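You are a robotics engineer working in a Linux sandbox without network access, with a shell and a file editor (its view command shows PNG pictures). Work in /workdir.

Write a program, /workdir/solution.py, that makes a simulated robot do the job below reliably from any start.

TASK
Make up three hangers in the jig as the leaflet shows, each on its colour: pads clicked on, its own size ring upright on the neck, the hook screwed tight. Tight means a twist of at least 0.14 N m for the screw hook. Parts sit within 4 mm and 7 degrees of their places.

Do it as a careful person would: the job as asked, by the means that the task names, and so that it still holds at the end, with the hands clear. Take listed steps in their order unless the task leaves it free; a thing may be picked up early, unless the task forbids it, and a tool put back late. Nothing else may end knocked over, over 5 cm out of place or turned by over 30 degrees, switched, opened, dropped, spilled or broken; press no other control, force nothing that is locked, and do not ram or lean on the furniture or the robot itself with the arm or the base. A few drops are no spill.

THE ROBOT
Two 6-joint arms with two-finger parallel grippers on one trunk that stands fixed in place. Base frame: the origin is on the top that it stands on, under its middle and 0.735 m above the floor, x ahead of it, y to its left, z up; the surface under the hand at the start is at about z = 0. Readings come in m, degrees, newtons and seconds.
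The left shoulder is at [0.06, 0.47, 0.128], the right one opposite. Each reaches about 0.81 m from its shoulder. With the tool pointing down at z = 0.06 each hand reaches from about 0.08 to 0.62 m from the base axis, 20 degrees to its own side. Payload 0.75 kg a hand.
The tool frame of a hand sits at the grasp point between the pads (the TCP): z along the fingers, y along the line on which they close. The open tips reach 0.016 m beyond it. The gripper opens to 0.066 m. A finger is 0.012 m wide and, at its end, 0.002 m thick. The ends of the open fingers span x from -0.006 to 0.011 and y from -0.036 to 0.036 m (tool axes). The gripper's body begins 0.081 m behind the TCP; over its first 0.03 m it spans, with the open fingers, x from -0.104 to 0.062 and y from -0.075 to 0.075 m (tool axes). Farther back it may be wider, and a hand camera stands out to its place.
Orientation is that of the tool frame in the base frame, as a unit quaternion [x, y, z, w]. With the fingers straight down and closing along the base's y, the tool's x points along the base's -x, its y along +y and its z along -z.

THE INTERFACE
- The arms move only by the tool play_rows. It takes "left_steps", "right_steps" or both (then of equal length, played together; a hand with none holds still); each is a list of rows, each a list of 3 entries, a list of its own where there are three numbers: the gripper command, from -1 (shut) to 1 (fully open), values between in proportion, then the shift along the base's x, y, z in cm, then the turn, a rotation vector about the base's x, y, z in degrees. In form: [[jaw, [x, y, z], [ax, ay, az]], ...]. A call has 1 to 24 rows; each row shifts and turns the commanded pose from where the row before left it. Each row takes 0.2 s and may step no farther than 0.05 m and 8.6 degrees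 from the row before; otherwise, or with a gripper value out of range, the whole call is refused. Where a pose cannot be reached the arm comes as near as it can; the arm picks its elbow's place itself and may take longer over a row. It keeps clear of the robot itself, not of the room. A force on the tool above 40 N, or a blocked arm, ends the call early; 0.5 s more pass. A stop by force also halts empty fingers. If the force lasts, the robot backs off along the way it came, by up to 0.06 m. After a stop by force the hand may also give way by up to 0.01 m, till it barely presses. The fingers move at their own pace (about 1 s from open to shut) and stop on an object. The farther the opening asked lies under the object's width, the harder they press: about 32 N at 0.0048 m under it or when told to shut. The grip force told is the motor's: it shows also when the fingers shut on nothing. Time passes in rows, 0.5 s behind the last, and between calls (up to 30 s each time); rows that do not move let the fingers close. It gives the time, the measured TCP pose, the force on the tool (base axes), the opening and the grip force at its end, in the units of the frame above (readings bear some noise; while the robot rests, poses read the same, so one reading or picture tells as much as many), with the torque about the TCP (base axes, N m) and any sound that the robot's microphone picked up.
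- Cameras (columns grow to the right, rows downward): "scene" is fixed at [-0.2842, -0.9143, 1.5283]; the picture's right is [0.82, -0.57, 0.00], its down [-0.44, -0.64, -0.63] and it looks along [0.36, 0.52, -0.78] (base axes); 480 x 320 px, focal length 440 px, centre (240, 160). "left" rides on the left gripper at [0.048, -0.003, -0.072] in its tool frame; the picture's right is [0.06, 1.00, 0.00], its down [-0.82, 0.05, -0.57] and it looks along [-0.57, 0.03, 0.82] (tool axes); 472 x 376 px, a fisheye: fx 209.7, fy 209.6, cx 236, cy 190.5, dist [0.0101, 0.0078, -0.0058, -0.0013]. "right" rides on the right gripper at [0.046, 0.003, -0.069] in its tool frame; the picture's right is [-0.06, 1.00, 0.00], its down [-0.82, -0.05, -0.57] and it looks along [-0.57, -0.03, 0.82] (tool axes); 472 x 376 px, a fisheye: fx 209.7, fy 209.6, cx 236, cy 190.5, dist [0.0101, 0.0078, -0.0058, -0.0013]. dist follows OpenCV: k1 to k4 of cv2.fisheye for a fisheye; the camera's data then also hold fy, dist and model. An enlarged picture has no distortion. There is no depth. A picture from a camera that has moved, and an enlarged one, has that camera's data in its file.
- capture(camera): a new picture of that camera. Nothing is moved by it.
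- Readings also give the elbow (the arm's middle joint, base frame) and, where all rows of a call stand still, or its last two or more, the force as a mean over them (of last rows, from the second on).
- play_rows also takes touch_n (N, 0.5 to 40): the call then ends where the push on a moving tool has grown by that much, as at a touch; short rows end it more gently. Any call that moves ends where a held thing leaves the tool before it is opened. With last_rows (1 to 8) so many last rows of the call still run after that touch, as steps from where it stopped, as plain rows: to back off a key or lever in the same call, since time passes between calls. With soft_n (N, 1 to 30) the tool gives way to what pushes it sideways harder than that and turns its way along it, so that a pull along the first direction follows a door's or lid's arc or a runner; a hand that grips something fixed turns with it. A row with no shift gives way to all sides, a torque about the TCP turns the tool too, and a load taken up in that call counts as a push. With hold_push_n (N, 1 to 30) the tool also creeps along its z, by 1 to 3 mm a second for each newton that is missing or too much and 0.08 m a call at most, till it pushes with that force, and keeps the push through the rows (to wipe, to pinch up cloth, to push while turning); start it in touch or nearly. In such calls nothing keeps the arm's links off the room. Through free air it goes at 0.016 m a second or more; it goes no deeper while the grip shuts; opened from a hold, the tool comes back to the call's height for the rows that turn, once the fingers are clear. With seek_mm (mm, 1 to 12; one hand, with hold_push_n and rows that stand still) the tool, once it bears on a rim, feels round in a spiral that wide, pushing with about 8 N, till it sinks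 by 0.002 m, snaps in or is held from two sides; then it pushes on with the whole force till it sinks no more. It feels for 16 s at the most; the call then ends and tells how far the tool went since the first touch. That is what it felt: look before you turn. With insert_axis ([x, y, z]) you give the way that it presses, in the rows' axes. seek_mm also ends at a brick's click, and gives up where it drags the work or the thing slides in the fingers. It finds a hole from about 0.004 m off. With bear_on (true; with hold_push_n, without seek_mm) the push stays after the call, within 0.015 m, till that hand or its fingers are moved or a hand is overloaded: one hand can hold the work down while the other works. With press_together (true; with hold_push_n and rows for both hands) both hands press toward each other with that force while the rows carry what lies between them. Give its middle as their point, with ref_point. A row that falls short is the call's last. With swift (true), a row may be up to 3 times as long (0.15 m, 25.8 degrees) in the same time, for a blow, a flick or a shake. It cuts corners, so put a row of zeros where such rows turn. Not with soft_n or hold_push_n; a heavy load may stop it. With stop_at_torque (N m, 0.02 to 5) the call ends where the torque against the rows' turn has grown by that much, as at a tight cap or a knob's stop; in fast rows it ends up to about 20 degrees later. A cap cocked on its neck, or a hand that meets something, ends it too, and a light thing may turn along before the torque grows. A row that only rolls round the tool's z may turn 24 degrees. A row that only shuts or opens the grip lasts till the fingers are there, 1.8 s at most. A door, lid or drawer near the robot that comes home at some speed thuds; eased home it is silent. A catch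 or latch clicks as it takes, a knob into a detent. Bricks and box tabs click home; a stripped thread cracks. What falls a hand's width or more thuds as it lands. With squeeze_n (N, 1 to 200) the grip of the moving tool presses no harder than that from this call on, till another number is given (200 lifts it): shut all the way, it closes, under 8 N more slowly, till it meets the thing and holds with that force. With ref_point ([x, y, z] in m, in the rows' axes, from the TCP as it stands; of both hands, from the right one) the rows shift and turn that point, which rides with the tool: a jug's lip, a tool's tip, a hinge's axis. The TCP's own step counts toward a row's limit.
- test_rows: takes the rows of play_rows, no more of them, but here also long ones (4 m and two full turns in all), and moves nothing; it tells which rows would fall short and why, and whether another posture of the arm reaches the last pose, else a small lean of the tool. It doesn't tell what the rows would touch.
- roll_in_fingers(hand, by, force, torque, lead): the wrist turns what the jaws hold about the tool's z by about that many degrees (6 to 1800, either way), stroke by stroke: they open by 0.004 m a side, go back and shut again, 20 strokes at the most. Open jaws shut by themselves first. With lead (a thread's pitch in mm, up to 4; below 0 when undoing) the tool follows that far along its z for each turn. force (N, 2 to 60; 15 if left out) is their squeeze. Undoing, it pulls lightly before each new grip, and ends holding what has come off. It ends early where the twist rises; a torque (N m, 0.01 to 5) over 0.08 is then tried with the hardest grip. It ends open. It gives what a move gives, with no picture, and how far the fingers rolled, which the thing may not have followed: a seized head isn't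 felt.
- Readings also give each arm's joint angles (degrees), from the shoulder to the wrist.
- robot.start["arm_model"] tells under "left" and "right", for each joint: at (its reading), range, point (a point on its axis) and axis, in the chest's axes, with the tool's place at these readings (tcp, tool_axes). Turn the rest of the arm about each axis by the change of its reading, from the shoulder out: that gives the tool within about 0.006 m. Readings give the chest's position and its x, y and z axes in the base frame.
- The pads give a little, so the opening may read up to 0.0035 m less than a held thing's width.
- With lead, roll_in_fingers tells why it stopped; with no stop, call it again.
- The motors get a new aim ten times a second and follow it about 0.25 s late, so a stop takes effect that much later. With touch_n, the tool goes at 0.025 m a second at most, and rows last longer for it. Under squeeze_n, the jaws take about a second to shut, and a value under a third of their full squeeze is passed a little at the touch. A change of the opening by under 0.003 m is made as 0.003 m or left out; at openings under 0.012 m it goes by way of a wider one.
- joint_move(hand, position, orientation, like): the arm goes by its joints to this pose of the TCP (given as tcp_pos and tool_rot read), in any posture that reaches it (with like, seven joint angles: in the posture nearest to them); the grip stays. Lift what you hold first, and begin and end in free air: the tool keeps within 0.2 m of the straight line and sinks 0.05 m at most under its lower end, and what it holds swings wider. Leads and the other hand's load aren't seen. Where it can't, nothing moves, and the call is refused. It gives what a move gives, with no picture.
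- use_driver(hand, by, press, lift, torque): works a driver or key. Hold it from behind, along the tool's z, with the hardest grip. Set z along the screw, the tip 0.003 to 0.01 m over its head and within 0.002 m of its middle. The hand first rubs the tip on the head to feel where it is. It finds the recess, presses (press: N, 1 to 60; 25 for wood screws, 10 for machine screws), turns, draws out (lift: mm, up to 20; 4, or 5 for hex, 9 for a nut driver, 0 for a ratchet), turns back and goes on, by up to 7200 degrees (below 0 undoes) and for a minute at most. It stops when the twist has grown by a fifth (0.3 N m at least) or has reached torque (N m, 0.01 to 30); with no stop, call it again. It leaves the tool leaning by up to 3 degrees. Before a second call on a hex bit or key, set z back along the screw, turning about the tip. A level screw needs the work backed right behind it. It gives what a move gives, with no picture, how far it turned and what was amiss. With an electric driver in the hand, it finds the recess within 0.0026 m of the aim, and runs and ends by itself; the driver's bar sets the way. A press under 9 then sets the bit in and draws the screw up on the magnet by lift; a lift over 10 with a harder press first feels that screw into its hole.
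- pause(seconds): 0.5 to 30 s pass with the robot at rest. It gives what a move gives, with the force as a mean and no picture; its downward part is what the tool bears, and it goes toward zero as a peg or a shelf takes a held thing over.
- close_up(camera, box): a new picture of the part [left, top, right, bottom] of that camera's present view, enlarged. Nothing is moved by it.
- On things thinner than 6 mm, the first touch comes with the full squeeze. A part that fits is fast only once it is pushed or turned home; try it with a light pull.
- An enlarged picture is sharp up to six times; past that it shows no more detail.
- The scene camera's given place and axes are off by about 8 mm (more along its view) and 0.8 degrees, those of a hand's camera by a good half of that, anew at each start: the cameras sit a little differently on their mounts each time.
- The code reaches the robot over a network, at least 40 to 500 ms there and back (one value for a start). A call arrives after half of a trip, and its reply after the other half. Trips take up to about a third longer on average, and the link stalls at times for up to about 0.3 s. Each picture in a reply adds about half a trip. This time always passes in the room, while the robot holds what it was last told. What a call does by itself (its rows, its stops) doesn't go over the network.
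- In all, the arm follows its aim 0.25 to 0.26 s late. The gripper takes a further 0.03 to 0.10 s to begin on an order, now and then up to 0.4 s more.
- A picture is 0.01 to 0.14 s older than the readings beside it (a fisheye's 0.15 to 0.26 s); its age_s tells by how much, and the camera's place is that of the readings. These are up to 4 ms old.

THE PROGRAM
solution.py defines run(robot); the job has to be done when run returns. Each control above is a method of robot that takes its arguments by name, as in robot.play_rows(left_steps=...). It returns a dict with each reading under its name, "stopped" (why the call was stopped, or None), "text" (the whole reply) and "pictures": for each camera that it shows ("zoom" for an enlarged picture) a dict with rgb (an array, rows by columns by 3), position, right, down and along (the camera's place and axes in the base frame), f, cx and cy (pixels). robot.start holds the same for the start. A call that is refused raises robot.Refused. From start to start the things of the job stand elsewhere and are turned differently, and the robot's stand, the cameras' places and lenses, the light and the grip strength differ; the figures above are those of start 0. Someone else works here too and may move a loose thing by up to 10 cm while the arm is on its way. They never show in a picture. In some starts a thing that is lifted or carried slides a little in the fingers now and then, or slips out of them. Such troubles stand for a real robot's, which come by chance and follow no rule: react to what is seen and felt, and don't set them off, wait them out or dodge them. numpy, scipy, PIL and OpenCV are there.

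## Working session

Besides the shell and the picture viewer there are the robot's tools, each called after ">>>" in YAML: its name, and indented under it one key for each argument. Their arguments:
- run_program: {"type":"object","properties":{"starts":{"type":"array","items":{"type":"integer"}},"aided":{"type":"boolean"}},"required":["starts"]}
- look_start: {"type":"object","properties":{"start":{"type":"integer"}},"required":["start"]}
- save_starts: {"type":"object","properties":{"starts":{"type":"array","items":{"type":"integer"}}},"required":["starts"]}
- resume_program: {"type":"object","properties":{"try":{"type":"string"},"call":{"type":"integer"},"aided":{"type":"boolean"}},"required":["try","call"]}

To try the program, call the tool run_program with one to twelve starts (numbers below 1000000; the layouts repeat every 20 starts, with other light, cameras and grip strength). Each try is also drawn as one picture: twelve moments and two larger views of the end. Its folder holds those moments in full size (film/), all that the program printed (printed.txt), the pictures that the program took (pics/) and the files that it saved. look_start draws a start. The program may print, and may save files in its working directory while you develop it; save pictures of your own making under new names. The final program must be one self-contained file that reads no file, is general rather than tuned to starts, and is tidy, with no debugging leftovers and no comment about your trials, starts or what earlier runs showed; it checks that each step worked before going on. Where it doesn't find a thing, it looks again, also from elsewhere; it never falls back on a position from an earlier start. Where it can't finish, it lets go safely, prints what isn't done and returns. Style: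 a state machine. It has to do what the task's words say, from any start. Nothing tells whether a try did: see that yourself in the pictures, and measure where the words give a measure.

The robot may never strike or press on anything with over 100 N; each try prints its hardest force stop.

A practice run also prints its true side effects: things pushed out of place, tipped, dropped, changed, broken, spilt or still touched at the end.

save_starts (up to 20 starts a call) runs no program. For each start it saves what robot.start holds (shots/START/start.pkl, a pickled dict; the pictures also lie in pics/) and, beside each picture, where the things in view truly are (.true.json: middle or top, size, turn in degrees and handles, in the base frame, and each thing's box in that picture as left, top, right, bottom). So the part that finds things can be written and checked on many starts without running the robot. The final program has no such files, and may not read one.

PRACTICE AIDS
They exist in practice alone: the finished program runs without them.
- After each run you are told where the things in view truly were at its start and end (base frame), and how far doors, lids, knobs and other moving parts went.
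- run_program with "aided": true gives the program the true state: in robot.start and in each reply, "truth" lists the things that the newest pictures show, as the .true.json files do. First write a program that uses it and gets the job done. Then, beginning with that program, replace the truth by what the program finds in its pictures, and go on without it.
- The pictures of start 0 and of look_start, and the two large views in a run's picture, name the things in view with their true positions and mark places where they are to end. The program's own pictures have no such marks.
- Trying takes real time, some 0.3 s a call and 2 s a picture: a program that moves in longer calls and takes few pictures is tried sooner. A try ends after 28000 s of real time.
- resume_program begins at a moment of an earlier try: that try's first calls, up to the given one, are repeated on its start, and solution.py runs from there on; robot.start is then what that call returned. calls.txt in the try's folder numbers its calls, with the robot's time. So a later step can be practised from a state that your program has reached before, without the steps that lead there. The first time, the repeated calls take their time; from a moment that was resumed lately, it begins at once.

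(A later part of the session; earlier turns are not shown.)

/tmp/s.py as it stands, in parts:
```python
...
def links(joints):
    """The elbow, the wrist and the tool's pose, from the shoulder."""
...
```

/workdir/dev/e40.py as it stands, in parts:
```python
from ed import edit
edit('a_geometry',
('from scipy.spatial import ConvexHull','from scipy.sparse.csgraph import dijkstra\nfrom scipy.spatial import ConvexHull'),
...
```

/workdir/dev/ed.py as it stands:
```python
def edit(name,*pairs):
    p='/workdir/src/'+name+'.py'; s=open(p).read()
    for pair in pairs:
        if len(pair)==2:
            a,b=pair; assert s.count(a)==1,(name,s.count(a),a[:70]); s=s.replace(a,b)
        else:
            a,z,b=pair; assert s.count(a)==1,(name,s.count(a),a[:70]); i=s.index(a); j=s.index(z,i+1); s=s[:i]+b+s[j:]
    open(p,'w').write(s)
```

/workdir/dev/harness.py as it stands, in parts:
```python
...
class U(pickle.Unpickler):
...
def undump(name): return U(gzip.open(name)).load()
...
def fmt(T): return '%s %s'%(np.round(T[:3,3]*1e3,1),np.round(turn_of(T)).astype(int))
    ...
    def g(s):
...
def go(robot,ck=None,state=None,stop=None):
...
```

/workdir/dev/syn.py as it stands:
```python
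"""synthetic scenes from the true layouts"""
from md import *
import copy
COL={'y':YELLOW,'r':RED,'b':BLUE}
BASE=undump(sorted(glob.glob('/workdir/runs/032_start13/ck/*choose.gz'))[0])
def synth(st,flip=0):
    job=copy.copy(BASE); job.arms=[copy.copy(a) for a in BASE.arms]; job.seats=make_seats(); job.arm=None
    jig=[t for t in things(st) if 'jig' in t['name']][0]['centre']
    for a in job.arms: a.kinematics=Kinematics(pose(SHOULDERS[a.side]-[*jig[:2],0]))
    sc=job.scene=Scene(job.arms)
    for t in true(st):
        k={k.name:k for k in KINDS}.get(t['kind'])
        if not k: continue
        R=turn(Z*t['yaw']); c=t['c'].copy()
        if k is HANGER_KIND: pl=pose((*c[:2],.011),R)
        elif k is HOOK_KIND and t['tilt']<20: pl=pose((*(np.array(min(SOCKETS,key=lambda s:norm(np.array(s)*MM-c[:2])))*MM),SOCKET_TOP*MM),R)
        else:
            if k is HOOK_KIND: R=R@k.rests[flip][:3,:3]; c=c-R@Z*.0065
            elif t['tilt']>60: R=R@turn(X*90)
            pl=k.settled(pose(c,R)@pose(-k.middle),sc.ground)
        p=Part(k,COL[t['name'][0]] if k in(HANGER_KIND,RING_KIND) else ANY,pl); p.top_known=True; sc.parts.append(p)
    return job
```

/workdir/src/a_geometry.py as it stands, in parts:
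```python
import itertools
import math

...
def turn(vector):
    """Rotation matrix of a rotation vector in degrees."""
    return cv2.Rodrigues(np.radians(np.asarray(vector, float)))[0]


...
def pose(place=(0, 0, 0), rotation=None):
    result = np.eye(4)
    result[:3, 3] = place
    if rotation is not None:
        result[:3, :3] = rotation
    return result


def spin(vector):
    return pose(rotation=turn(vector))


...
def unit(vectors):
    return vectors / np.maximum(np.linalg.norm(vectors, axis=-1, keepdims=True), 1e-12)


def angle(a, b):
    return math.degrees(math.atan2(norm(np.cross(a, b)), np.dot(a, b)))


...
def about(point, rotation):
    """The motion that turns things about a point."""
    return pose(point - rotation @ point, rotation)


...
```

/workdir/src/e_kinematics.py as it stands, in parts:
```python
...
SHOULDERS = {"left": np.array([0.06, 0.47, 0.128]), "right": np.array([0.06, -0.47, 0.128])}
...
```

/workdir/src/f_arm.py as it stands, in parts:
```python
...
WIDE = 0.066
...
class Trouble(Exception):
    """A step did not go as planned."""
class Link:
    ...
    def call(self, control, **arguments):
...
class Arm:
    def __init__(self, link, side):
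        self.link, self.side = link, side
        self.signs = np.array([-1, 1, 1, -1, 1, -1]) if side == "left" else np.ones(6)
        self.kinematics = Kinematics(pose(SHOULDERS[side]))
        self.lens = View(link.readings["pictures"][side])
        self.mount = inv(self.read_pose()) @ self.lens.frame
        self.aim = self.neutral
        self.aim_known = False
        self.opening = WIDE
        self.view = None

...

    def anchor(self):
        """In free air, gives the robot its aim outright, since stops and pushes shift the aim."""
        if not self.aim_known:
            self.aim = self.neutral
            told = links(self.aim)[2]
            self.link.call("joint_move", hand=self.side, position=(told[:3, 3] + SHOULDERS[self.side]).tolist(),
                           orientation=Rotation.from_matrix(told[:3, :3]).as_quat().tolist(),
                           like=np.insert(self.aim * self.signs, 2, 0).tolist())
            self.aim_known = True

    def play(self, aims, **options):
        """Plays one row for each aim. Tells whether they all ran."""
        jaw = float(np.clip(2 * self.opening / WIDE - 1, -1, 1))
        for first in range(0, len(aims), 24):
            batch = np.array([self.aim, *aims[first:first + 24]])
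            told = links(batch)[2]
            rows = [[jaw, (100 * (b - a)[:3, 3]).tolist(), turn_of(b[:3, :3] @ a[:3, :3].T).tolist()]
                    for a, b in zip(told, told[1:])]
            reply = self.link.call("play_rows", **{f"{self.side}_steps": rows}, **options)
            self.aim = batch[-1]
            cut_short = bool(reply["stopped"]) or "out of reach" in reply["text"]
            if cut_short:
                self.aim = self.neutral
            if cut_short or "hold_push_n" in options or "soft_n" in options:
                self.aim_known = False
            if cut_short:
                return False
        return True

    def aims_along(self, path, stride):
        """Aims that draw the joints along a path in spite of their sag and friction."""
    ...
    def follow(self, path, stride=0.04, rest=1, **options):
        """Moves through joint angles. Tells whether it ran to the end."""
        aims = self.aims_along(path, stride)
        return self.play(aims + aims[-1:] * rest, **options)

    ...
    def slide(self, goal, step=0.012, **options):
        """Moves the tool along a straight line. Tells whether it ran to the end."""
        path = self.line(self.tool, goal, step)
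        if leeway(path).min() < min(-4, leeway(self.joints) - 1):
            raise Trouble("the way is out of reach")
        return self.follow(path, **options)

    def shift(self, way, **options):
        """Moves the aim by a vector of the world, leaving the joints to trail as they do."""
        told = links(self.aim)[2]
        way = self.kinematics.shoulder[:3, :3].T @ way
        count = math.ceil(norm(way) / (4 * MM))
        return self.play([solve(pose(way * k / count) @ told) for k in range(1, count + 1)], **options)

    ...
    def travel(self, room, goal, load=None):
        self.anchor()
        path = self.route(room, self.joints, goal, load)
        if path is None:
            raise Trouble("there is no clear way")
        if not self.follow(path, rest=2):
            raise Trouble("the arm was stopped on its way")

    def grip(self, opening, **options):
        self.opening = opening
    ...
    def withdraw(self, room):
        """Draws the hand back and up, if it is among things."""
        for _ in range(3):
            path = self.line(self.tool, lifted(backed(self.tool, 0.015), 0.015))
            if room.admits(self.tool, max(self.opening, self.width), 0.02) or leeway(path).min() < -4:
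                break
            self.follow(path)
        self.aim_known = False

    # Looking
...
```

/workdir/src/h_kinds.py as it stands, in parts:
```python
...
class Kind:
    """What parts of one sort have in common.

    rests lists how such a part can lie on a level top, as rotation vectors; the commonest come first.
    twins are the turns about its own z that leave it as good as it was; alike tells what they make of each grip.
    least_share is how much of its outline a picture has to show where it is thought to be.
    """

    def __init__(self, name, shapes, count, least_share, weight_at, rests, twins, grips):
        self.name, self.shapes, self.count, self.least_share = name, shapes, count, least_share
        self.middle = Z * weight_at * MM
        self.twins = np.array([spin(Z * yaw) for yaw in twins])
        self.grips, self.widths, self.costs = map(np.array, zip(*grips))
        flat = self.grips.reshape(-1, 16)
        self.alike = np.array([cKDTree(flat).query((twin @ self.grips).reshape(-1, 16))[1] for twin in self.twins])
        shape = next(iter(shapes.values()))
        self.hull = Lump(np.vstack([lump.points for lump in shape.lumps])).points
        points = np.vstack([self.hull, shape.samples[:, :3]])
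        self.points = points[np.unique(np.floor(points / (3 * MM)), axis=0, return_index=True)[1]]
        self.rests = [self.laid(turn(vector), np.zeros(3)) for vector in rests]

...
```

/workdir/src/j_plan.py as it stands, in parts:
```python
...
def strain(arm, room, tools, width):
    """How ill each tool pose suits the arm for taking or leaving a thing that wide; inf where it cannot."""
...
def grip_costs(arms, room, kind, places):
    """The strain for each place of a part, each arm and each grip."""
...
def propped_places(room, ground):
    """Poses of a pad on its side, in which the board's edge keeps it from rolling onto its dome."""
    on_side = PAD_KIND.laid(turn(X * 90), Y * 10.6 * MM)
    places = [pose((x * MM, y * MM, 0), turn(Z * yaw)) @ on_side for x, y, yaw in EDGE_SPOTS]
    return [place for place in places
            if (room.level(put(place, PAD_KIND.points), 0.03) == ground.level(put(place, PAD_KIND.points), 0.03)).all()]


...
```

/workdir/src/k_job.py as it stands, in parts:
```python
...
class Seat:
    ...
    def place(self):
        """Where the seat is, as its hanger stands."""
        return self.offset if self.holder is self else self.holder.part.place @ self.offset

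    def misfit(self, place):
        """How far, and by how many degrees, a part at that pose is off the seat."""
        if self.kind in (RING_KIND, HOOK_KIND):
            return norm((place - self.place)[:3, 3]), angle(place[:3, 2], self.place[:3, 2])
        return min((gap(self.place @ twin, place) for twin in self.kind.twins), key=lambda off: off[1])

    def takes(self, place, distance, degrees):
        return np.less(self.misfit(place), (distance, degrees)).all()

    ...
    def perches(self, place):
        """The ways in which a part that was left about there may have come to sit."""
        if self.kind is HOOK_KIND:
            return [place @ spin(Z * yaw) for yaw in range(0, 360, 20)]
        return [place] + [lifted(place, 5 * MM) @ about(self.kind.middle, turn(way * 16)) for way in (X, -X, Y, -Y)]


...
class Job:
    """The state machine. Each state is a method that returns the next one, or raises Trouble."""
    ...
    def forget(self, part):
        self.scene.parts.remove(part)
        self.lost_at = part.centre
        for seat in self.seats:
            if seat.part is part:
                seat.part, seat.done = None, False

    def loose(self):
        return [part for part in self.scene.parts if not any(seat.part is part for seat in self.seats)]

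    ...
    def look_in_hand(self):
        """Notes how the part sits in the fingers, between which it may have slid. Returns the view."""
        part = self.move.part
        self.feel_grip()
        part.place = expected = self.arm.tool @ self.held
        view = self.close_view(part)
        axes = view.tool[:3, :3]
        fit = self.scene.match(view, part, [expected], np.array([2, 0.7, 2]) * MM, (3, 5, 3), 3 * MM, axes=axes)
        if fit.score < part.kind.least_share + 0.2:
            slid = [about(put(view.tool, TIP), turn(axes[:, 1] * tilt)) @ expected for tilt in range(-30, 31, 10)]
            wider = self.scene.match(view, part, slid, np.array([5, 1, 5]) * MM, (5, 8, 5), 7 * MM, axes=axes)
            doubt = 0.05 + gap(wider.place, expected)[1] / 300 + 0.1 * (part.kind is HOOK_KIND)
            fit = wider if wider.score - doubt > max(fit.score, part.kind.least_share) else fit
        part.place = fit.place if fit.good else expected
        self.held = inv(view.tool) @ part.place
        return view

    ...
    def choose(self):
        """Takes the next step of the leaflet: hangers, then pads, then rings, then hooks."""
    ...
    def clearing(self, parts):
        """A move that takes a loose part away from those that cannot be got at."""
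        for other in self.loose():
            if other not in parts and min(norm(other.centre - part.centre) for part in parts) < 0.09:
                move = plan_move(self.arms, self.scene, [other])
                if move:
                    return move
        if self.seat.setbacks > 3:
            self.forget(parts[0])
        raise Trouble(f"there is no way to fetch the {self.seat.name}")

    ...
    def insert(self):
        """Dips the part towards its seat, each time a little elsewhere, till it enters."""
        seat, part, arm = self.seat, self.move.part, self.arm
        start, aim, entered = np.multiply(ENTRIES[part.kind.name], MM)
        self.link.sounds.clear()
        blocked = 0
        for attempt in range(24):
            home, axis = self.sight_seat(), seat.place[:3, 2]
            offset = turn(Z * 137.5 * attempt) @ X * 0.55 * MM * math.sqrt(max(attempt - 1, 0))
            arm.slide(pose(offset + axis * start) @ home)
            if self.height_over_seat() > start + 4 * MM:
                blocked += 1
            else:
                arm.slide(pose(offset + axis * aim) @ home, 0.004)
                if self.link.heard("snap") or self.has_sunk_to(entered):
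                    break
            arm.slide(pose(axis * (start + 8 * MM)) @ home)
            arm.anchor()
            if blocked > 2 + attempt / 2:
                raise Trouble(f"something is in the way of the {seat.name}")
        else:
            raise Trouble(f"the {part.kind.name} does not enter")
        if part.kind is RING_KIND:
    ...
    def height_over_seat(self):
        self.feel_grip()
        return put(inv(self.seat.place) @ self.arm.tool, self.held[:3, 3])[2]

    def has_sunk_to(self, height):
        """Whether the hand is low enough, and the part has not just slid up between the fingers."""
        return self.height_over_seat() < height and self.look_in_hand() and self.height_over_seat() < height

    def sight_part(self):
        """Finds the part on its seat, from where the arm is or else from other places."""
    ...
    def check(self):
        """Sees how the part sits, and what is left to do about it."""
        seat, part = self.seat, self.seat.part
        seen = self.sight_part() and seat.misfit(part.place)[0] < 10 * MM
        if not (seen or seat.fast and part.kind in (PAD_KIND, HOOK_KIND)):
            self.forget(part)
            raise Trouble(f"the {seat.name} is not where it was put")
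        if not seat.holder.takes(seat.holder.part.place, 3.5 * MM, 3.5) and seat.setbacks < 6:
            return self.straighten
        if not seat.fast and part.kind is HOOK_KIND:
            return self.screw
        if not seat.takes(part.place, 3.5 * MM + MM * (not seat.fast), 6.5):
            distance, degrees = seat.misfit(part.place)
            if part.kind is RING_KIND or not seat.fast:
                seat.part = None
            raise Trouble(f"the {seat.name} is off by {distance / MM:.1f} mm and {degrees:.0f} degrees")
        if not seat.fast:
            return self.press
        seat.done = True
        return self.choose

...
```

```bash
cd /workdir; grep -n -A75 "^917 t" runs/036_start57/trace.txt | cut -c1-140; grep -B14 "^917 t" runs/036_start57/trace.txt | cut -c1-160
```

```text
489:917 t1618 insert
490-    v195 hook ok 0.44/247 at [-81.1   0.5 180. ] tilt 1 moved 1.4/1
491-    v196 hook ok 0.53/243 at [-80.    1.1 177.6] tilt 3 moved 1.0/3
492-    v197 follow True [-79.9  -0.7  31. ] lean 0.2 0.64
493-    peck [ 5.7  0.1 14.1] [-1.7, 2.2, 14.9] 0.0185
494-    v198 hook NO 0.38/235 at [-77.1  -0.1 174.4] tilt 0 moved 3.0/5
495-    v199 hook ok 0.46/247 at [-76.4   0.4 175.3] tilt 11 moved 1.2/11
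496-    v200 follow False [-79.9  -0.7  31. ] lean 0.2 0.64
497-    peck [ 3.1 -0.2 13.9] [-0.8, 0.7, 11.6] 0.0185
498-    v201 hook NO 0.12/239 at [-78.9   0.8 177.3] tilt 1 moved 1.9/2
499-    v202 hook ok 0.40/248 at [-77.1   1.5 177.1] tilt 11 moved 1.2/11
500-    v203 follow False [-79.9  -0.7  31. ] lean 0.2 0.64
501-    peck [ 3.9 -0.1 13.9] [-1.0, 2.1, 12.6] 0.0185
502-    v204 hook NO 0.15/237 at [-79.3  -1.1 177.1] tilt 1 moved 1.9/2
503-    v205 hook ok 0.45/249 at [-78.1  -0.2 178.2] tilt 11 moved 1.7/11
504-    v206 follow False [-79.9  -0.7  31. ] lean 0.2 0.64
505-    peck [ 5.3  0.7 13.6] [0.7, 0.1, 14.2] 0.0185
506-    v207 hook NO 0.13/242 at [-81.1   0.1 177.5] tilt 2 moved 0.9/2
507-    v208 hook ok 0.52/245 at [-74.9   1.  174.1] tilt 13 moved 2.2/13
508-    v209 follow False [-79.9  -0.7  31. ] lean 0.2 0.64
509-    peck [ 3.2  0.1 13.9] [-0.6, 2.0, 13.8] 0.0185
510-    v210 hook NO 0.12/237 at [-77.9  -1.2 175.9] tilt 1 moved 2.8/1
511-    v211 hook ok 0.52/245 at [-73.8  -0.1 174.8] tilt 13 moved 2.4/13
512-    v212 follow False [-79.9  -0.7  31. ] lean 0.2 0.64
513-    peck [ 4.4 -1.2 14.2] [-0.5, 0.0, 13.1] 0.0185
514-    v213 hook NO 0.12/237 at [-77.6  -0.5 176.1] tilt 1 moved 2.7/1
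515-    v214 hook ok 0.52/245 at [-73.4   0.8 174.7] tilt 13 moved 2.3/13
516-    v215 follow False [-79.9  -0.7  31. ] lean 0.2 0.64
517-    peck [2.4 2.1 9. ] [1.0, -0.9, 8.0] 0.0185
518-    v216 hook NO 0.12/243 at [-80.1   0.9 153.4] tilt 2 moved 3.1/2
519-    v217 hook ok 0.62/242 at [-66.9   4.2 147.8] tilt 28 moved 1.7/28
520-    peck [2.4 2.1 9. ] [1.0, -0.9, 8.0] 0.0185
521-954 t1666 check
522-    v218 follow False [-79.9  -0.7  31. ] lean 0.2 0.64
523-    v219 hook NO 0.29/198 at [-81.2   0.3 149.1] tilt 2 moved 1.2/83
524-    v220 follow True [-79.9  -0.1  31. ] lean 0.1 0.87
525-    v221 hook NO 0.31/223 at [-81.1   2.3 149.9] tilt 1 moved 2.5/82
526-    v222 follow True [-80.3   0.4  31. ] lean 0.1 0.71
527-    v223 hook NO 0.15/233 at [-81.9   4.2 147.5] tilt 3 moved 5.3/17
528-    v224 follow True [-79.8  -0.1  31. ] lean 0.0 0.79
529-    v225 hook NO 0.28/278 at [-78.6  -1.2 147.7] tilt 4 moved 3.5/173
530-    v226 follow True [-80.1  -0.2  31. ] lean 0.1 0.57
531-    v227 hook NO 0.09/293 at [-82.    1.5 150.1] tilt 2 moved 3.2/30
532-  TROUBLE the hook of the yellow hanger is not where it was put
533-check: the hook of the yellow hanger is not where it was put
534-974 t1701 recover
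535-975 t1704 survey
536-    v228 follow True [-80.1  -0.4  31. ] lean 0.0 0.72
537-    v229 hook NO 0.22/267 at [-78.4   3.6 139.4] tilt 7 moved 7.0/46
538-1175 t2051 choose
539-1175 t2051 survey
540-    v230 follow True [-80.1   0.1  31. ] lean 7.4 0.67
541-    v231 hook NO 0.17/286 at [-66.6   4.6 145.2] tilt 6 moved 5.5/99
542-1372 t2385 choose
543-1372 t2385 survey
544-    v232 follow True [-80.5  -0.3  31.1] lean 7.3 0.66
545-    v233 hook NO 0.21/274 at [-67.    0.3 142.7] tilt 12 moved 3.9/180
546-    v234 hook NO 0.12/226 at [-479.5 -168.3    7.4] tilt 96 moved 3.3/5
547-    v235 hook NO 0.03/154 at [ 129.5 -368.4   35.3] tilt 50 moved 40.6/87
548-    bearings False 0.0
549-    bearings False 0.0
550-1573 t2732 choose
551-1573 t2732 inspect
552-    v236 follow True [-80.  -0.  31.] lean 7.4 0.71
553-    v237 follow True [ 0.4 -0.  31. ] lean 0.1 0.77
554-    v238 follow True [80.4  0.2 31. ] lean 0.1 0.75
555-1582 t2745 choose
556-1582 t2745 check
557-    v239 follow True [-80.4  -0.4  31.1] lean 7.3 0.63
558-1583 t2745 straighten
559-    v240 follow True [-81.1   0.2  31.1] lean 6.9 0.55
560-1592 t2763 check
561-    v241 follow True [-79.9  -0.4  31. ] lean 0.1 0.94
562-1593 t2763 choose
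563-1593 t2763 inspect
564-    v242 follow True [-79.6   0.   31. ] lean 0.0 0.79
892 t1566 grasp
    v191 hook ok 0.64/212 at [-173.8 -366.6   47.9] tilt 87 moved 1.5/3
898 t1576 carry
899 t1581 put_down
    v192 hook ok 0.86/219 at [-221.7  -87.5   38.8] tilt 98 moved 3.4/2
904 t1587 choose
  > hook of the yellow hanger left cost 5.3 final from [-222.  -90.    9.] lean 55 cpu 0
904 t1587 approach
    bearings False 0.0
    bearings False 0.0
    v193 hook ok 0.65/303 at [-220.9  -87.4    6.3] tilt 96 moved 4.9/4
910 t1603 grasp
    v194 hook ok 0.70/245 at [-218.8  -85.5   39. ] tilt 95 moved 1.0/3
916 t1612 carry
917 t1618 insert
```

```bash
cd /workdir; ls runs/036_start57 runs/036_start57/film | tr '\n' ' '; ls runs/036_start57/pics | awk -F_ '$1>=975 && $1<1010' | tr '\n' ' '; ls runs/036_start57/pics | wc -l; cat dev/tile.py | head -30
```

```text
runs/036_start57: calls.txt ck film film.png log.pkl m pics printed.txt slides.txt solution.py src trace.txt v  runs/036_start57/film: 00_0s.png 01_80s.png 02_135s.png 03_275s.png 04_426s.png 05_722s.png 06_893s.png 07_1227s.png 08_1509s.png 09_2069s.png 10_2414s.png 11_2781s.png 1003_left.json 1003_left.png 1004_zoom.json 1004_zoom.png 1008_left.json 1008_left.png 1009_zoom.json 1009_zoom.png 975_zoom.json 975_zoom.png 981_zoom.json 981_zoom.png 983_left.json 983_left.png 984_zoom.json 984_zoom.png 988_left.json 988_left.png 989_zoom.json 989_zoom.png 993_left.json 993_left.png 994_zoom.json 994_zoom.png 998_left.json 998_left.png 999_zoom.json 999_zoom.png 1208
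import sys,cv2,numpy as np
def tile(files,out,cols=3,rot=False,scale=1.0,label=True):
    ims=[]
    for f in files:
        im=cv2.imread(f) if isinstance(f,str) else f
        if rot: im=im[::-1,::-1].copy()
        if scale!=1: im=cv2.resize(im,None,fx=scale,fy=scale,interpolation=cv2.INTER_CUBIC if scale>1 else cv2.INTER_AREA)
        if label and isinstance(f,str): cv2.putText(im,f.split('/')[-1][:-4],(4,14),0,0.5,(0,255,0),1)
        ims.append(im)
    h=max(i.shape[0] for i in ims); w=max(i.shape[1] for i in ims)
    cols=min(cols,len(ims)); rows=-(-len(ims)//cols)
    o=np.zeros((rows*h,cols*w,3),np.uint8)
    for k,i in enumerate(ims): o[k//cols*h:k//cols*h+i.shape[0],k%cols*w:k%cols*w+i.shape[1]]=i
    cv2.imwrite(out,o)
if __name__=='__main__':
    import argparse
    a=argparse.ArgumentParser(); a.add_argument('files',nargs='+'); a.add_argument('-o',default='/workdir/view/t.png'); a.add_argument('-c',type=int,default=3); a.add_argument('-r',action='store_true'); a.add_argument('-s',type=float,default=1)
    a=a.parse_args(); tile(a.files,a.o,a.c,a.r,a.s)
```

```bash
cd /workdir/runs/036_start57/pics; python3 /workdir/dev/tile.py 983_left.png 984_zoom.png 988_left.png 989_zoom.png 993_left.png 998_left.png -c 3 -s 1
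```

```text
(no output)
```

View /workdir/view/t.png

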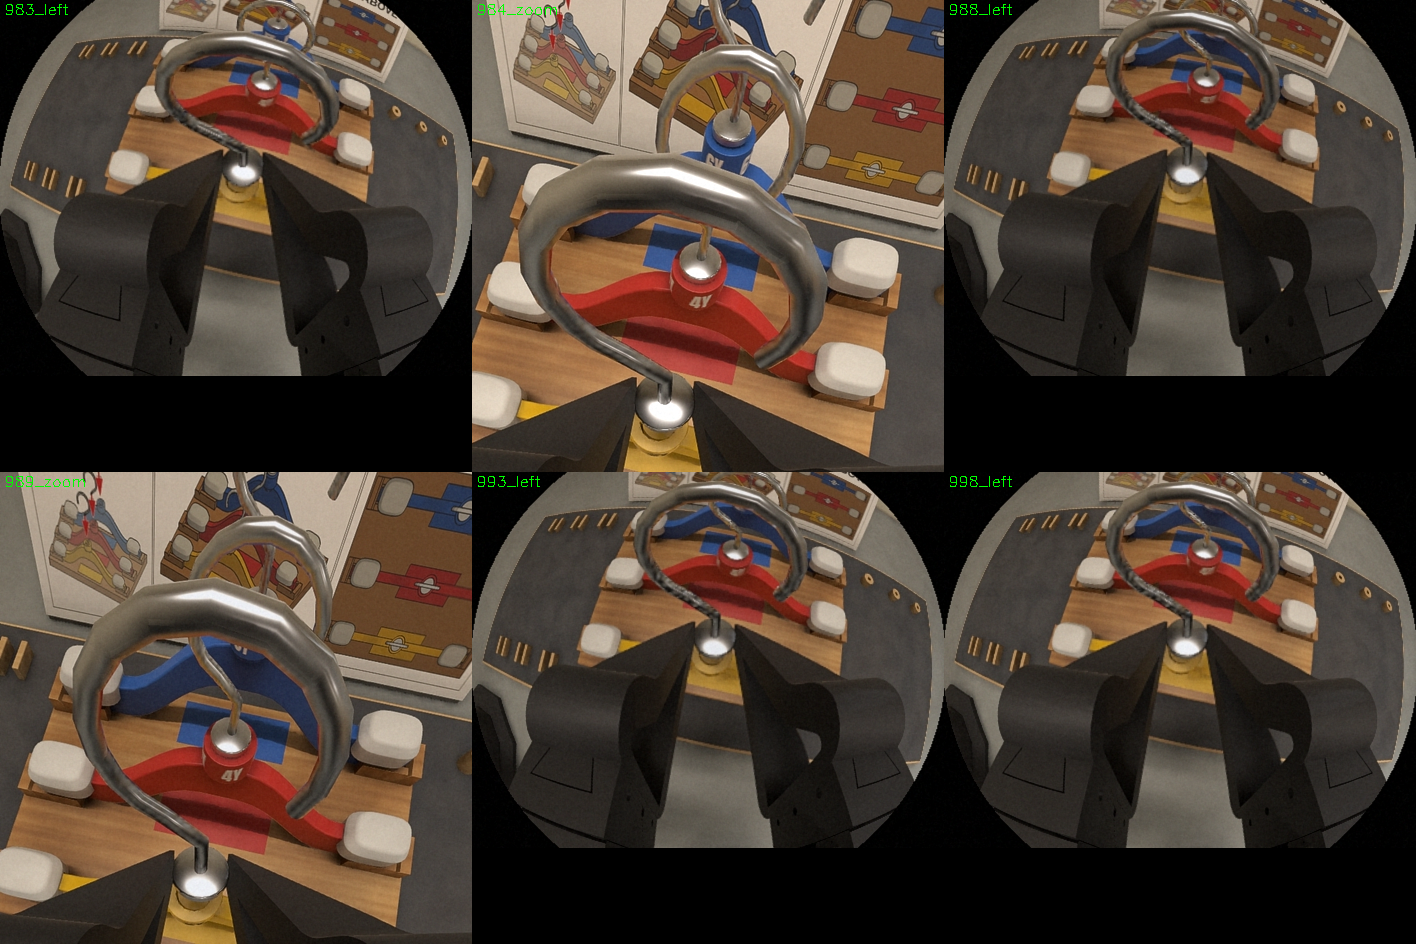

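```bash
cd /workdir/runs/036_start57/pics; f=$(ls *_left.png *_right.png | sort -n | awk -F_ '$1>=1020' | head -12 | tail -9); echo $f; python3 /workdir/dev/tile.py $f -c 3 -s 1
```

```text
1035_right.png 1039_right.png 1045_right.png 1049_right.png 1053_right.png 1057_right.png 1061_right.png 1065_right.png 1070_left.png
```

View /workdir/view/t.png

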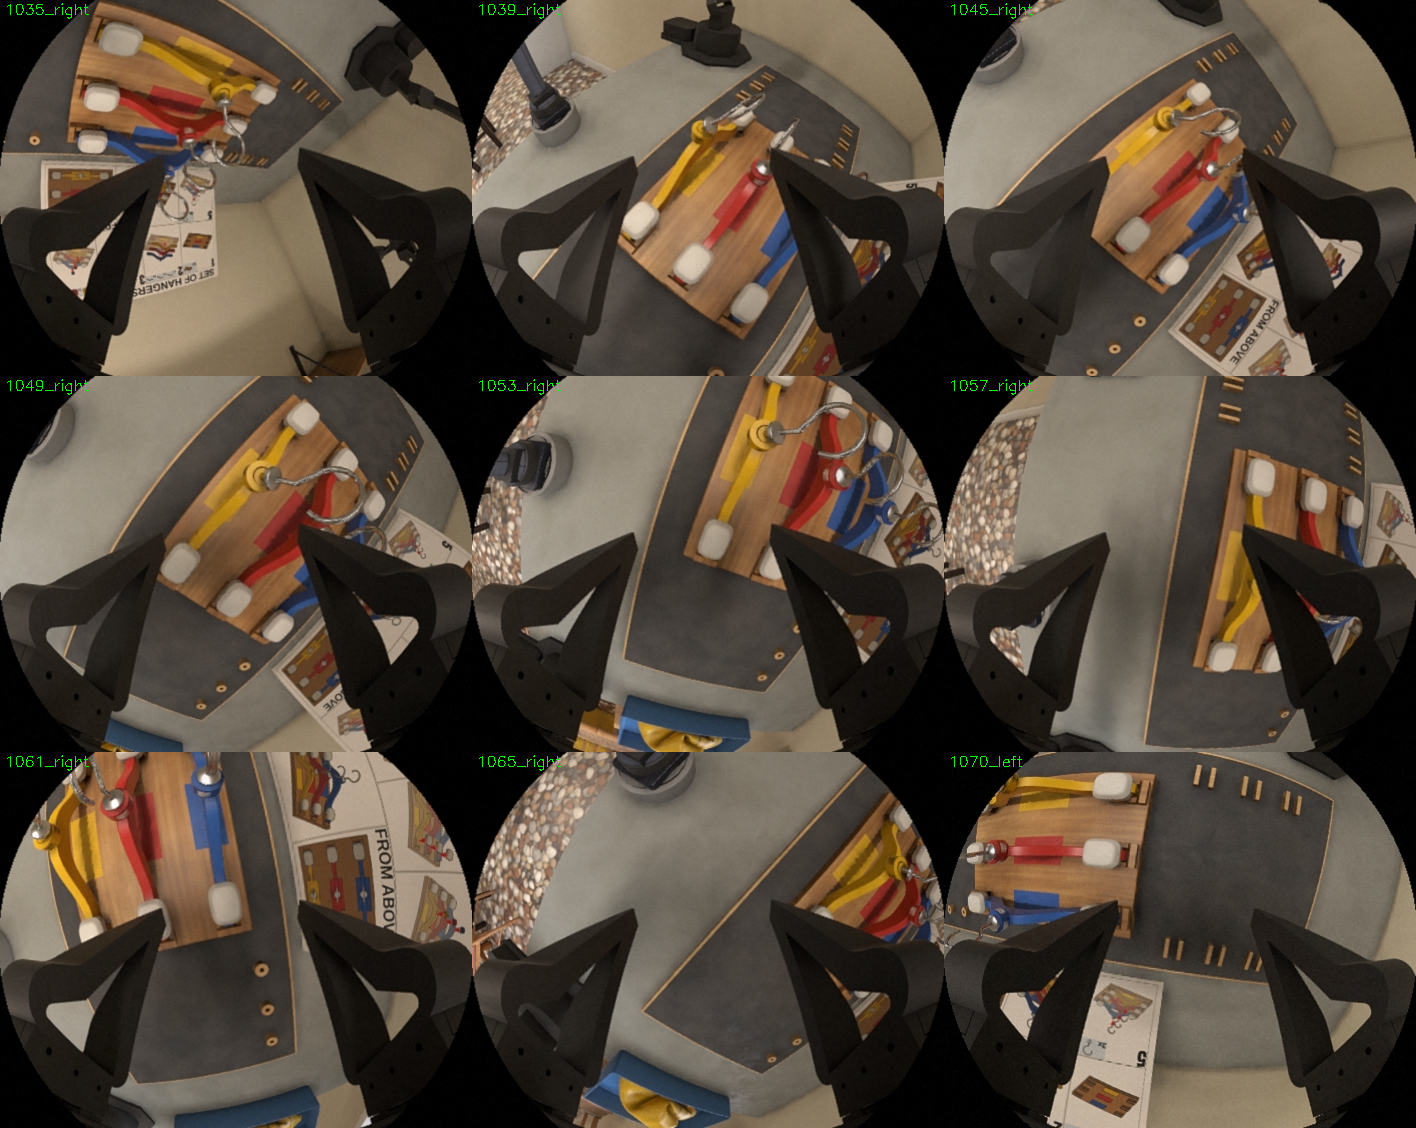

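```bash
cd /workdir/dev; grep -n "aim_known\|anchor()" ../src/*.py; grep -n -B22 -A22 -m1 "no way to fetch" ../runs/036_start46/trace.txt | cut -c1-150; grep -n -m1 -B3 -A14 "^[0-9]* t[0-9]* approach" ../runs/036_start41/trace.txt | cut -c1-150; grep "hanger ok\|hanger NO" ../runs/036_start41/trace.txt | head -8
```

```text
../src/f_arm.py:57:        self.aim_known = False
../src/f_arm.py:95:        if not self.aim_known:
../src/f_arm.py:101:            self.aim_known = True
../src/f_arm.py:117:                self.aim_known = False
../src/f_arm.py:212:        self.anchor()
../src/f_arm.py:256:        self.aim_known = False
../src/g_setup.py:56:        arm.anchor()
../src/k_job.py:383:            arm.anchor()
../src/k_job.py:473:        arm.aim_known = False
../src/k_job.py:513:            arm.anchor()
303-474 t571 choose
304-  > ring of the red hanger left cost 0.9 final from [-161. -133.   18.] lean 15 cpu 0
305-474 t571 read_ring
306-    v127 ring ok 0.92/238 at [-161.4 -133.4   18.2] tilt 0 moved 0.5/4
307-      letters 1
308-478 t577 choose
309-  > ring of the red hanger left cost 0.9 final from [-161. -133.   18.] lean 15 cpu 0
310-478 t577 approach
311-    v128 ring ok 0.88/255 at [-160.6 -133.    18. ] tilt 0 moved 1.0/1
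312-483 t588 grasp
313-    v129 ring ok 0.83/187 at [-160.  -132.3   51.7] tilt 1 moved 0.5/1
314-489 t596 carry
315-490 t599 insert
316-    v130 ring ok 0.75/186 at [  1.8   0.9 139.2] tilt 0 moved 0.2/1
317-    v131 follow True [ 1.4  0.5 31. ] lean 0.0 0.79
318-    peck [ 0.4 -0.5  8.4] [1.2, -1.0, 2.7] 0.0246
319-    v132 ring ok 0.77/172 at [  1.8   0.1 119.1] tilt 0 moved 0.1/0
320-    peck [ 0.4 -0.4  8.5] [1.2, -1.0, 2.7] 0.0246
321-498 t606 check
322-    v133 follow True [ 1.1 -0.1 31. ] lean 0.1 0.70
323-    v134 ring ok 0.71/212 at [  1.6   0.1 110.2] tilt 1 moved 0.6/1
324-500 t606 choose
325:  TROUBLE there is no way to fetch the ring of the yellow hanger
326-choose: there is no way to fetch the ring of the yellow hanger
327-500 t606 recover
328-501 t608 choose
329-  TROUBLE there is no way to fetch the ring of the yellow hanger
330-choose: there is no way to fetch the ring of the yellow hanger
331-501 t608 recover
332-502 t610 choose
333-  TROUBLE there is no way to fetch the ring of the yellow hanger
334-choose: there is no way to fetch the ring of the yellow hanger
335-502 t610 recover
336-503 t612 choose
337-  TROUBLE there is no way to fetch the ring of the yellow hanger
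338-choose: there is no way to fetch the ring of the yellow hanger
339-503 t612 recover
340-504 t613 choose
341-  TROUBLE there is no way to fetch the ring of the yellow hanger
342-choose: there is no way to fetch the ring of the yellow hanger
343-504 t613 recover
344-505 t615 survey
345-    v135 ring ok 0.97/141 at [ 136.8 -276.2   17.9] tilt 0 moved 9.4/34
346-      letters 1
347-520 t635 choose
23-95 t114 make_room
24-95 t114 choose
25-  > blue hanger left cost 1.1 final from [ -6. 205.  41.] lean 19 cpu 0
26:95 t114 approach
27-    v17 hanger NO 0.25/126 at [ -3.1 207.2  42.8] tilt 8 moved 6.0/4
28-98 t121 survey
29-  TROUBLE there is no clear way
30-survey: there is no clear way
31-98 t121 recover
32-100 t124 survey
33-    v18 hanger ok 0.90/111 at [ -0.3 215.1  42.9] tilt 0 moved 1.4/1
34-104 t130 choose
35-  > blue hanger left cost 1.2 final from [ -0. 215.  43.] lean 20 cpu 0
36-104 t130 approach
37-    v19 hanger ok 0.94/151 at [ -0.  215.2  44.1] tilt 0 moved 1.3/1
38-106 t133 grasp
39-    v20 hanger ok 0.96/160 at [ -0.5 214.6  79.4] tilt 0 moved 0.3/0
40-112 t140 carry
    v1 hanger ok 0.91/104 at [  0.4 276.9  45. ] tilt 1 moved 15.0/1
    v2 hanger ok 0.94/109 at [ -6.  418.4  35.6] tilt 2 moved 14.9/3
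    v3 hanger ok 0.64/87 at [ -5.7 205.   41.5] tilt 6 moved 50.7/6
    v17 hanger NO 0.25/126 at [ -3.1 207.2  42.8] tilt 8 moved 6.0/4
    v18 hanger ok 0.90/111 at [ -0.3 215.1  42.9] tilt 0 moved 1.4/1
    v19 hanger ok 0.94/151 at [ -0.  215.2  44.1] tilt 0 moved 1.3/1
    v20 hanger ok 0.96/160 at [ -0.5 214.6  79.4] tilt 0 moved 0.3/0
    v21 hanger ok 0.89/162 at [80.8  0.6 96.9] tilt 0 moved 0.3/0
```

```bash
cd /workdir/dev; cat > e1.py <<'EOF'
from ed import edit
edit('f_arm',
('''        self.aim_known = False
        self.opening = WIDE''','''        self.opening = WIDE'''),
('''    def anchor(self):''','''    def play(self''','''    def anchor(self):
        """In free air, gives the robot its aim outright, since stops, pushes and long ways shift the aim."""
        aim = self.neutral
        told = links(aim)[2]
        with contextlib.suppress(Trouble):
            self.link.call("joint_move", hand=self.side, position=(told[:3, 3] + SHOULDERS[self.side]).tolist(),
                           orientation=Rotation.from_matrix(told[:3, :3]).as_quat().tolist(),
                           like=np.insert(aim * self.signs, 2, 0).tolist())
            self.aim = aim

'''),
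('''            cut_short = bool(reply["stopped"]) or "out of reach" in reply["text"]''','''        return True

    def aims_along''','''            if reply["stopped"] or "out of reach" in reply["text"]:
                self.aim = self.neutral
                return False
'''),
('''            raise Trouble("the arm was stopped on its way")
''','''            raise Trouble("the arm was stopped on its way")
        self.anchor()
'''),
('''            self.follow(path)
        self.aim_known = False
''','''            self.follow(path)
'''))
edit('a_geometry',('import itertools\n','import contextlib\nimport itertools\n'))
edit('h_kinds',
('''        self.name, self.shapes, self.count, self.least_share = name, shapes, count, least_share
''','''        self.name, self.shapes, self.count, self.least_share = name, shapes, count, least_share
        self.slack = 15 if name == "ring" else 6.5
'''),
('''    least_share is how much of its outline a picture has to show where it is thought to be.
''','''    least_share is how much of its outline a picture has to show where it is thought to be.
    slack is by how many degrees it may seem askew on its seat; the tilt of a ring shows poorly.
'''))
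edit('k_job',
('''        arm.aim_known = False
''',''),
('''            fit = wider if wider.score - doubt > max(fit.score, part.kind.least_share) else fit''',
 '''            fit = wider if wider.good and wider.score - doubt > fit.score else fit'''),
('''            return [place @ spin(Z * yaw) for yaw in range(0, 360, 20)]
''','''            cocked = [about(put(place, -Z * STUB * MM), turn(turn(Z * way) @ X * 22)) for way in range(0, 360, 60)]
            return ([place @ spin(Z * yaw) for yaw in range(0, 360, 20)]
                    + [tilt @ place @ twin for tilt in cocked for twin in self.kind.twins])
'''),
('''        if self.seat.setbacks > 3:
            self.forget(parts[0])
''','''        self.forget(parts[0])
'''),
('''            arm.slide(pose(offset + axis * start) @ home)
''','''            hover = pose(offset + axis * start) @ home
            arm.slide(hover)
'''),
('''                arm.slide(pose(offset + axis * aim) @ home, 0.004)
''','''                arm.slide(pose(offset + axis * aim - arm.drift(hover)) @ home, 0.004)
'''),
('''        """Whether the hand is low enough, and the part has not just slid up between the fingers."""
        return self.height_over_seat() < height and self.look_in_hand() and self.height_over_seat() < height
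''','''        """Whether the hand is low enough, and the part has not just slid or tipped between the fingers."""
        if self.height_over_seat() > height:
            return False
        self.look_in_hand()
        part = self.move.part
        return self.height_over_seat() < height and self.seat.takes(part.place, 2 * height, part.kind.slack + 4)
'''),
('''        if not seat.fast and part.kind is HOOK_KIND:
            return self.screw
        if not seat.takes(part.place, 3.5 * MM + MM * (not seat.fast), 6.5):''','''        if not seat.fast and part.kind is HOOK_KIND and seat.takes(part.place, 10 * MM, 10):
            return self.screw
        if not seat.takes(part.place, 3.5 * MM + MM * (not seat.fast), part.kind.slack):'''),
('''        if not (seen or seat.fast and part.kind in (PAD_KIND, HOOK_KIND)):''','''        if not (seen or seat.fast and part.kind in (PAD_KIND, HOOK_KIND)):'''),
('''seen = self.sight_part() and seat.misfit(part.place)[0] < 10 * MM''','''seen = self.sight_part() and seat.misfit(part.place)[0] < (16 if part.kind is HOOK_KIND else 10) * MM'''))
edit('f_arm',
('''    def shift(self, way, **options):''','''    def drift(self, goal):
        """How far to the side the tool is apt to stray on its way down from a goal that it has just slid to."""
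        outward = unit((goal - self.kinematics.shoulder)[:3, 3] * (X + Y))
        return 0.6 * (self.tool - goal)[:3, 3] * (X + Y) + 0.5 * MM * outward

    def shift(self, way, **options):'''))
EOF
python3 e1.py; sed -n '/def play(self/,/return True/p' ../src/f_arm.py; cat t39.py | head -50; grep -n "rest \[" ../runs/036_start50/trace.txt | head -20; ls ../runs/036_start50/ck | awk -F_ '$1>300 && $1<520' | tr '\n' ' '
```

```text
    def play(self, aims, **options):
        """Plays one row for each aim. Tells whether they all ran."""
        jaw = float(np.clip(2 * self.opening / WIDE - 1, -1, 1))
        for first in range(0, len(aims), 24):
            batch = np.array([self.aim, *aims[first:first + 24]])
            told = links(batch)[2]
            rows = [[jaw, (100 * (b - a)[:3, 3]).tolist(), turn_of(b[:3, :3] @ a[:3, :3].T).tolist()]
                    for a, b in zip(told, told[1:])]
            reply = self.link.call("play_rows", **{f"{self.side}_steps": rows}, **options)
            self.aim = batch[-1]
            if reply["stopped"] or "out of reach" in reply["text"]:
                self.aim = self.neutral
                return False
        return True
from syn import *
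import harness
harness.dump=lambda *a:None
def simulate(st,flip):
    job=synth(st,flip); job.awkward=None; job.surveys=0; out=[]; job.link.robot=type('R',(),dict(n=0))
    state=job.choose
    for _ in range(80):
        try: state=state()
        except Trouble as e:
            out.append('!%s'%str(e)[-22:]); job.seat.setbacks+=1; state=job.choose; continue
        if state.__name__ in('inspect','survey'): break
        if state.__name__=='approach':
            m=job.move; k=m.part.kind; take=strain(m.arm,job.scene.room(m.part),m.part.place@m.grip,m.width)
            goals=m.goal@k.twins; c=strain(m.arm,job.scene.room(m.part),goals@m.grip,m.width)
            tag=k.name[0].replace('h','H' if k is HANGER_KIND else 'k')
            if take>6 or c.min()>6 or not m.final: out.append('%s%s%s%.0f/%.0f'%('' if m.final else 'A' if job.seat is None else 'R',tag,m.arm.side[0],take,c.min())+('@%d,%d'%tuple(m.part.centre[:2]*1e3) if take>6 else ''))
            m.part.place=goals[np.argmin(c)]
            if m.final: job.seat.part=m.part; job.seat.done=True
            state=job.choose
    print(st,flip,sum(s.done for s in job.seats),' '.join(out),flush=True)
for st in map(int,sys.argv[1:]): simulate(st,st%2)
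27:  > aside pad left cost 4.7 rest [-222.  -90.    0.] [ 0  0 30] from [152. -85.  17.] lean 34 cpu 0
187:  > a pad of the red hanger right cost 8.4 rest [  40.  -250.    10.7] [0 0 0] from [  98. -193.   22.] lean 14 cpu 0
222:  > a pad of the yellow hanger right cost 9.6 rest [  40.  -250.    10.7] [ 0  0 60] from [-149. -436.   18.] lean 2 cpu 0
238:  > a pad of the yellow hanger right cost 11.2 rest [-222. -200.    0.] [ 0  0 60] from [  40. -250.   28.] lean 45 cpu 0
250:  > a pad of the yellow hanger right cost 22.5 rest [-213.3 -195.    17. ] [ 81 -47 -47] from [  41. -274.   23.] lean 45 cpu 0
259:  > a pad of the yellow hanger right cost 11.4 rest [  40.  -250.    10.7] [0 0 0] from [-222. -200.   17.] lean 45 cpu 0
279:  > a pad of the yellow hanger right cost 21.2 rest [  31.3 -245.    27.7] [81 47 47] from [-239. -208.   11.] lean 39 cpu 0
288:  > a pad of the yellow hanger right cost 11.6 rest [-222. -200.    0.] [ 0  0 60] from [  40. -250.   28.] lean 45 cpu 0
300:  > a pad of the yellow hanger right cost 24.5 rest [-213.3 -195.    17. ] [ 81 -47 -47] from [  59. -259.   23.] lean 44 cpu 0
309:  > a pad of the yellow hanger right cost 11.4 rest [  40.  -250.    10.7] [0 0 0] from [-222. -200.   17.] lean 45 cpu 0
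325:  > a pad of the yellow hanger right cost 29.7 rest [  40.  -260.    27.7] [  0 127 127] from [-243. -210.   11.] lean 45 cpu 0
335:  > a pad of the yellow hanger right cost 18.8 rest [-213.3 -195.    17. ] [ 81 -47 -47] from [  40. -250.   28.] lean 0 cpu 0
504:  > hook of the blue hanger right cost 9.8 rest [-201.5  -11.9   13.2] [ 57 -99 -85] from [ -68. -212.   18.] lean 10 cpu 1
592:  > hook of the yellow hanger right cost 9.4 rest [ -39.5 -241.9   23.9] [ 57 -99 -85] from [ -18. -417.   15.] lean 6 cpu 2
0310_put_down.gz 0315_choose.gz 0325_insert.gz 0334_check.gz 0336_press.gz 0345_check.gz 0347_choose.gz 0357_recover.gz 0357_unload.gz 0359_put_down.gz 0364_choose.gz 0368_survey.gz 0373_choose.gz 0373_make_room.gz 0376_choose.gz 0387_put_down.gz 0392_choose.gz 0396_survey.gz 0409_choose.gz 0409_make_room.gz 0412_survey.gz 0417_choose.gz 0417_make_room.gz 0427_put_down.gz 0432_choose.gz 0436_survey.gz 0441_choose.gz 0441_make_room.gz 0444_choose.gz 0455_put_down.gz 0460_choose.gz 0463_survey.gz 0469_choose.gz 0469_make_room.gz 0472_survey.gz 0477_choose.gz 0477_make_room.gz 0488_put_down.gz 0493_choose.gz 0496_survey.gz 0501_choose.gz 0501_make_room.gz 0511_insert.gz 
```

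```bash
cd /workdir/dev; cat > t57.py <<'EOF'
from harness import *
import harness
harness.dump=lambda *a:None
for n in ('0373','0409','0441','0469'):
    job=undump(f'/workdir/runs/036_start50/ck/{n}_choose.gz')
    for k in KINDS: pass
    for p in job.loose(): p.chances_to_shift=0
    for step in range(4):
        r=Job.choose.__wrapped__(job); m=job.move
        print(n,job.seat.name,m.arm.side,'cost %.1f'%m.cost,m.final,fmt(m.part.place),'>',fmt(m.goal),'w',m.width,'lean %.0f'%angle((m.part.place@m.grip)[:3,2],-Z))
        if m.final: break
        goals=m.goal@m.part.kind.twins; c=strain(m.arm,job.scene.room(m.part),goals@m.grip,m.width); m.part.place=goals[np.argmin(c)]; print('    ',c,'lean %.0f'%angle((m.part.place@m.grip)[:3,2],-Z))
room=job.scene.room(); P=np.array(propped_places(room,job.scene.ground))
for p in P:
    c=grip_costs(job.arms,room,PAD_KIND,p[None])[0]+PAD_KIND.costs; feet=PAD_KIND.grips[:,2,2]>0
    print(fmt(p),'feet side',c[:,feet].min(1),'dome side',c[:,~feet].min(1), [sorted(set(np.round([angle(g[:3,2],-Z) for g in PAD_KIND.grips[np.isfinite(ci)]]).astype(int).tolist())) for ci in c])
EOF
python3 t57.py
```

```text
0373 a pad of the yellow hanger right cost 0.4 True [  41.3 -275.7   13.7] [-3 -4  1] > [ -79.5 -114.4   48. ] [  0   0 -90] w 0.033600000000000005 lean 4
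0409 a pad of the yellow hanger right cost 0.7 True [-189.2 -290.8   17.2] [  4 -15   1] > [ -79.5 -114.4   48. ] [  0   0 -90] w 0.033600000000000005 lean 6
0441 a pad of the yellow hanger right cost 0.5 True [  60.3 -258.6   13.8] [-1 -5 61] > [ -79.5 -114.4   48. ] [  0   0 -90] w 0.033600000000000005 lean 5
0469 a pad of the yellow hanger right cost 2.1 True [-188.5 -295.3   10.9] [  9 -13  13] > [ -79.5 -114.4   48. ] [  0   0 -90] w 0.033600000000000005 lean 16
[-185.7 -220.    17. ] [69 69 69] feet side [inf 3.4] dome side [inf 3.2] [[], [45, 60, 75, 90, 105, 120, 135, 150]]
[-185.7 -110.    17. ] [69 69 69] feet side [3.4 3.4] dome side [3.3 3.2] [[60, 75, 90, 105], [60, 75, 90, 105]]
[-185.7  110.    17. ] [69 69 69] feet side [3.6 inf] dome side [3.3 inf] [[75, 90, 105, 120, 135, 150], []]
[-185.7  220.    17. ] [69 69 69] feet side [inf inf] dome side [3.8 inf] [[45, 60, 75, 90], []]
[-185.7  340.    17. ] [69 69 69] feet side [inf inf] dome side [4.5 inf] [[60], []]
[-100.  -441.1   17. ] [  0 127 127] feet side [inf 4.1] dome side [inf 3.6] [[], [45, 60, 75, 90, 105]]
[-100.   441.1   17. ] [90  0  0] feet side [ 4. inf] dome side [4.3 inf] [[45, 60, 75, 90, 105, 120], []]
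[-30.  441.1  17. ] [90  0  0] feet side [3.5 inf] dome side [3.4 inf] [[45, 60, 75, 90, 105, 120], []]
[ 40.  441.1  17. ] [90  0  0] feet side [3.4 inf] dome side [3.2 inf] [[45, 60, 75, 90, 105, 120], []]
```

```bash
cd /workdir/dev; sed -i "s/('0373','0409','0441','0469')/('0376','0444','0477')/; /^room=job/,\$d" t57.py; python3 t57.py; cat > ../solution.py <<'EOF'
import sys; sys.path.insert(0,'/workdir/dev')
from harness import *
def run(robot): go(robot,ck=('036_start50',376),stop=lambda job,name:job.troubles>=8 or job.link.robot.n>520 or (job.seat and job.seat.kind is RING_KIND))
EOF
```

```text
0376 a pad of the yellow hanger right cost 0.4 False [  -7.4 -342.    10.7] [ 0  0 -2] > [-222. -200.    0.] [0 0 0] w 0.027 lean 0
     [0.2 0.2 0.2 0.2 0.2 0.2 0.2 2.2 0.2 0.2 0.2 0.3 0.5 inf inf 0.7 0.3 0.2 0.2 0.2 0.2 0.2 0.2 0.2] lean 0Traceback (most recent call last):
  File "/workdir/dev/t57.py", line 9, in <module>
    r=Job.choose.__wrapped__(job); m=job.move
  File "/workdir/src/k_job.py", line 281, in choose
    self.move = plan_move(self.arms, self.scene, parts, goals) or self.clearing(parts)
                                                                  ~~~~~~~~~~~~~^^^^^^^
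  File "/workdir/src/k_job.py", line 293, in clearing
    raise Trouble(f"there is no way to fetch the {self.seat.name}")
f_arm.Trouble: there is no way to fetch the a pad of the yellow hanger
```

>>> resume_program:
  try: "036_start50"
  call: 376

```text
start 50: the program ran to its end; ended at 676 s after 97 calls; force stops 0; side effects: none; picture: runs/038_start50/film.png
truly, at the start (base frame, m): yellow hanger middle [0.351, 0.39, 0.055], turned 178.0 degrees; yellow size ring middle [0.496, -0.308, 0.019], turned -71.0 degrees; red hanger middle [0.356, 0.515, 0.051], turned 156.0 degrees; red size ring middle [0.313, -0.221, 0.019], turned 145.0 degrees; blue hanger middle [0.37, 0.305, 0.055], turned 0.0 degrees; blue size ring middle [0.362, -0.252, 0.019], turned 89.0 degrees; screw hook middle [0.193, -0.219, 0.013], turned -118.0 degrees; shoulder pad middle [0.221, -0.347, 0.017], turned -24.0 degrees; shoulder pad middle [0.21, 0.055, 0.022], turned 8.0 degrees; screw hook middle [0.352, -0.335, 0.013], turned 6.0 degrees; shoulder pad middle [0.521, 0.006, 0.022], turned -71.0 degrees; shoulder pad middle [0.209, -0.038, 0.022], turned -144.0 degrees; screw hook middle [0.296, -0.128, 0.018], turned -51.0 degrees; shoulder pad middle [0.468, -0.103, 0.022], turned -163.0 degrees; shoulder pad middle [0.241, -0.143, 0.022], turned -87.0 degrees; hanger jig middle [0.37, 0.09, 0.027], turned -90.0 degrees
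truly, at the end (base frame, m): yellow hanger middle [0.291, 0.089, 0.075], turned 90.0 degrees; yellow size ring middle [0.496, -0.308, 0.019], turned -71.0 degrees; red hanger middle [0.371, 0.09, 0.075], turned 90.0 degrees; red size ring middle [0.313, -0.221, 0.019], turned 145.0 degrees; blue hanger middle [0.451, 0.091, 0.075], turned 90.0 degrees; blue size ring middle [0.148, -0.109, 0.008], turned 120.0 degrees; screw hook middle [0.193, -0.219, 0.013], turned -118.0 degrees; shoulder pad middle [0.411, -0.156, 0.022], turned -90.0 degrees; shoulder pad middle [0.451, 0.205, 0.059], turned 90.0 degrees; screw hook middle [0.352, -0.335, 0.013], turned 6.0 degrees; shoulder pad middle [0.371, 0.204, 0.059], turned 90.0 degrees; shoulder pad middle [0.291, 0.203, 0.059], turned 90.0 degrees; screw hook middle [0.296, -0.126, 0.018], turned -48.0 degrees; shoulder pad middle [0.371, -0.024, 0.059], turned -90.0 degrees; shoulder pad middle [0.451, -0.023, 0.059], turned 90.0 degrees; hanger jig middle [0.371, 0.09, 0.027], turned -90.0 degrees
```

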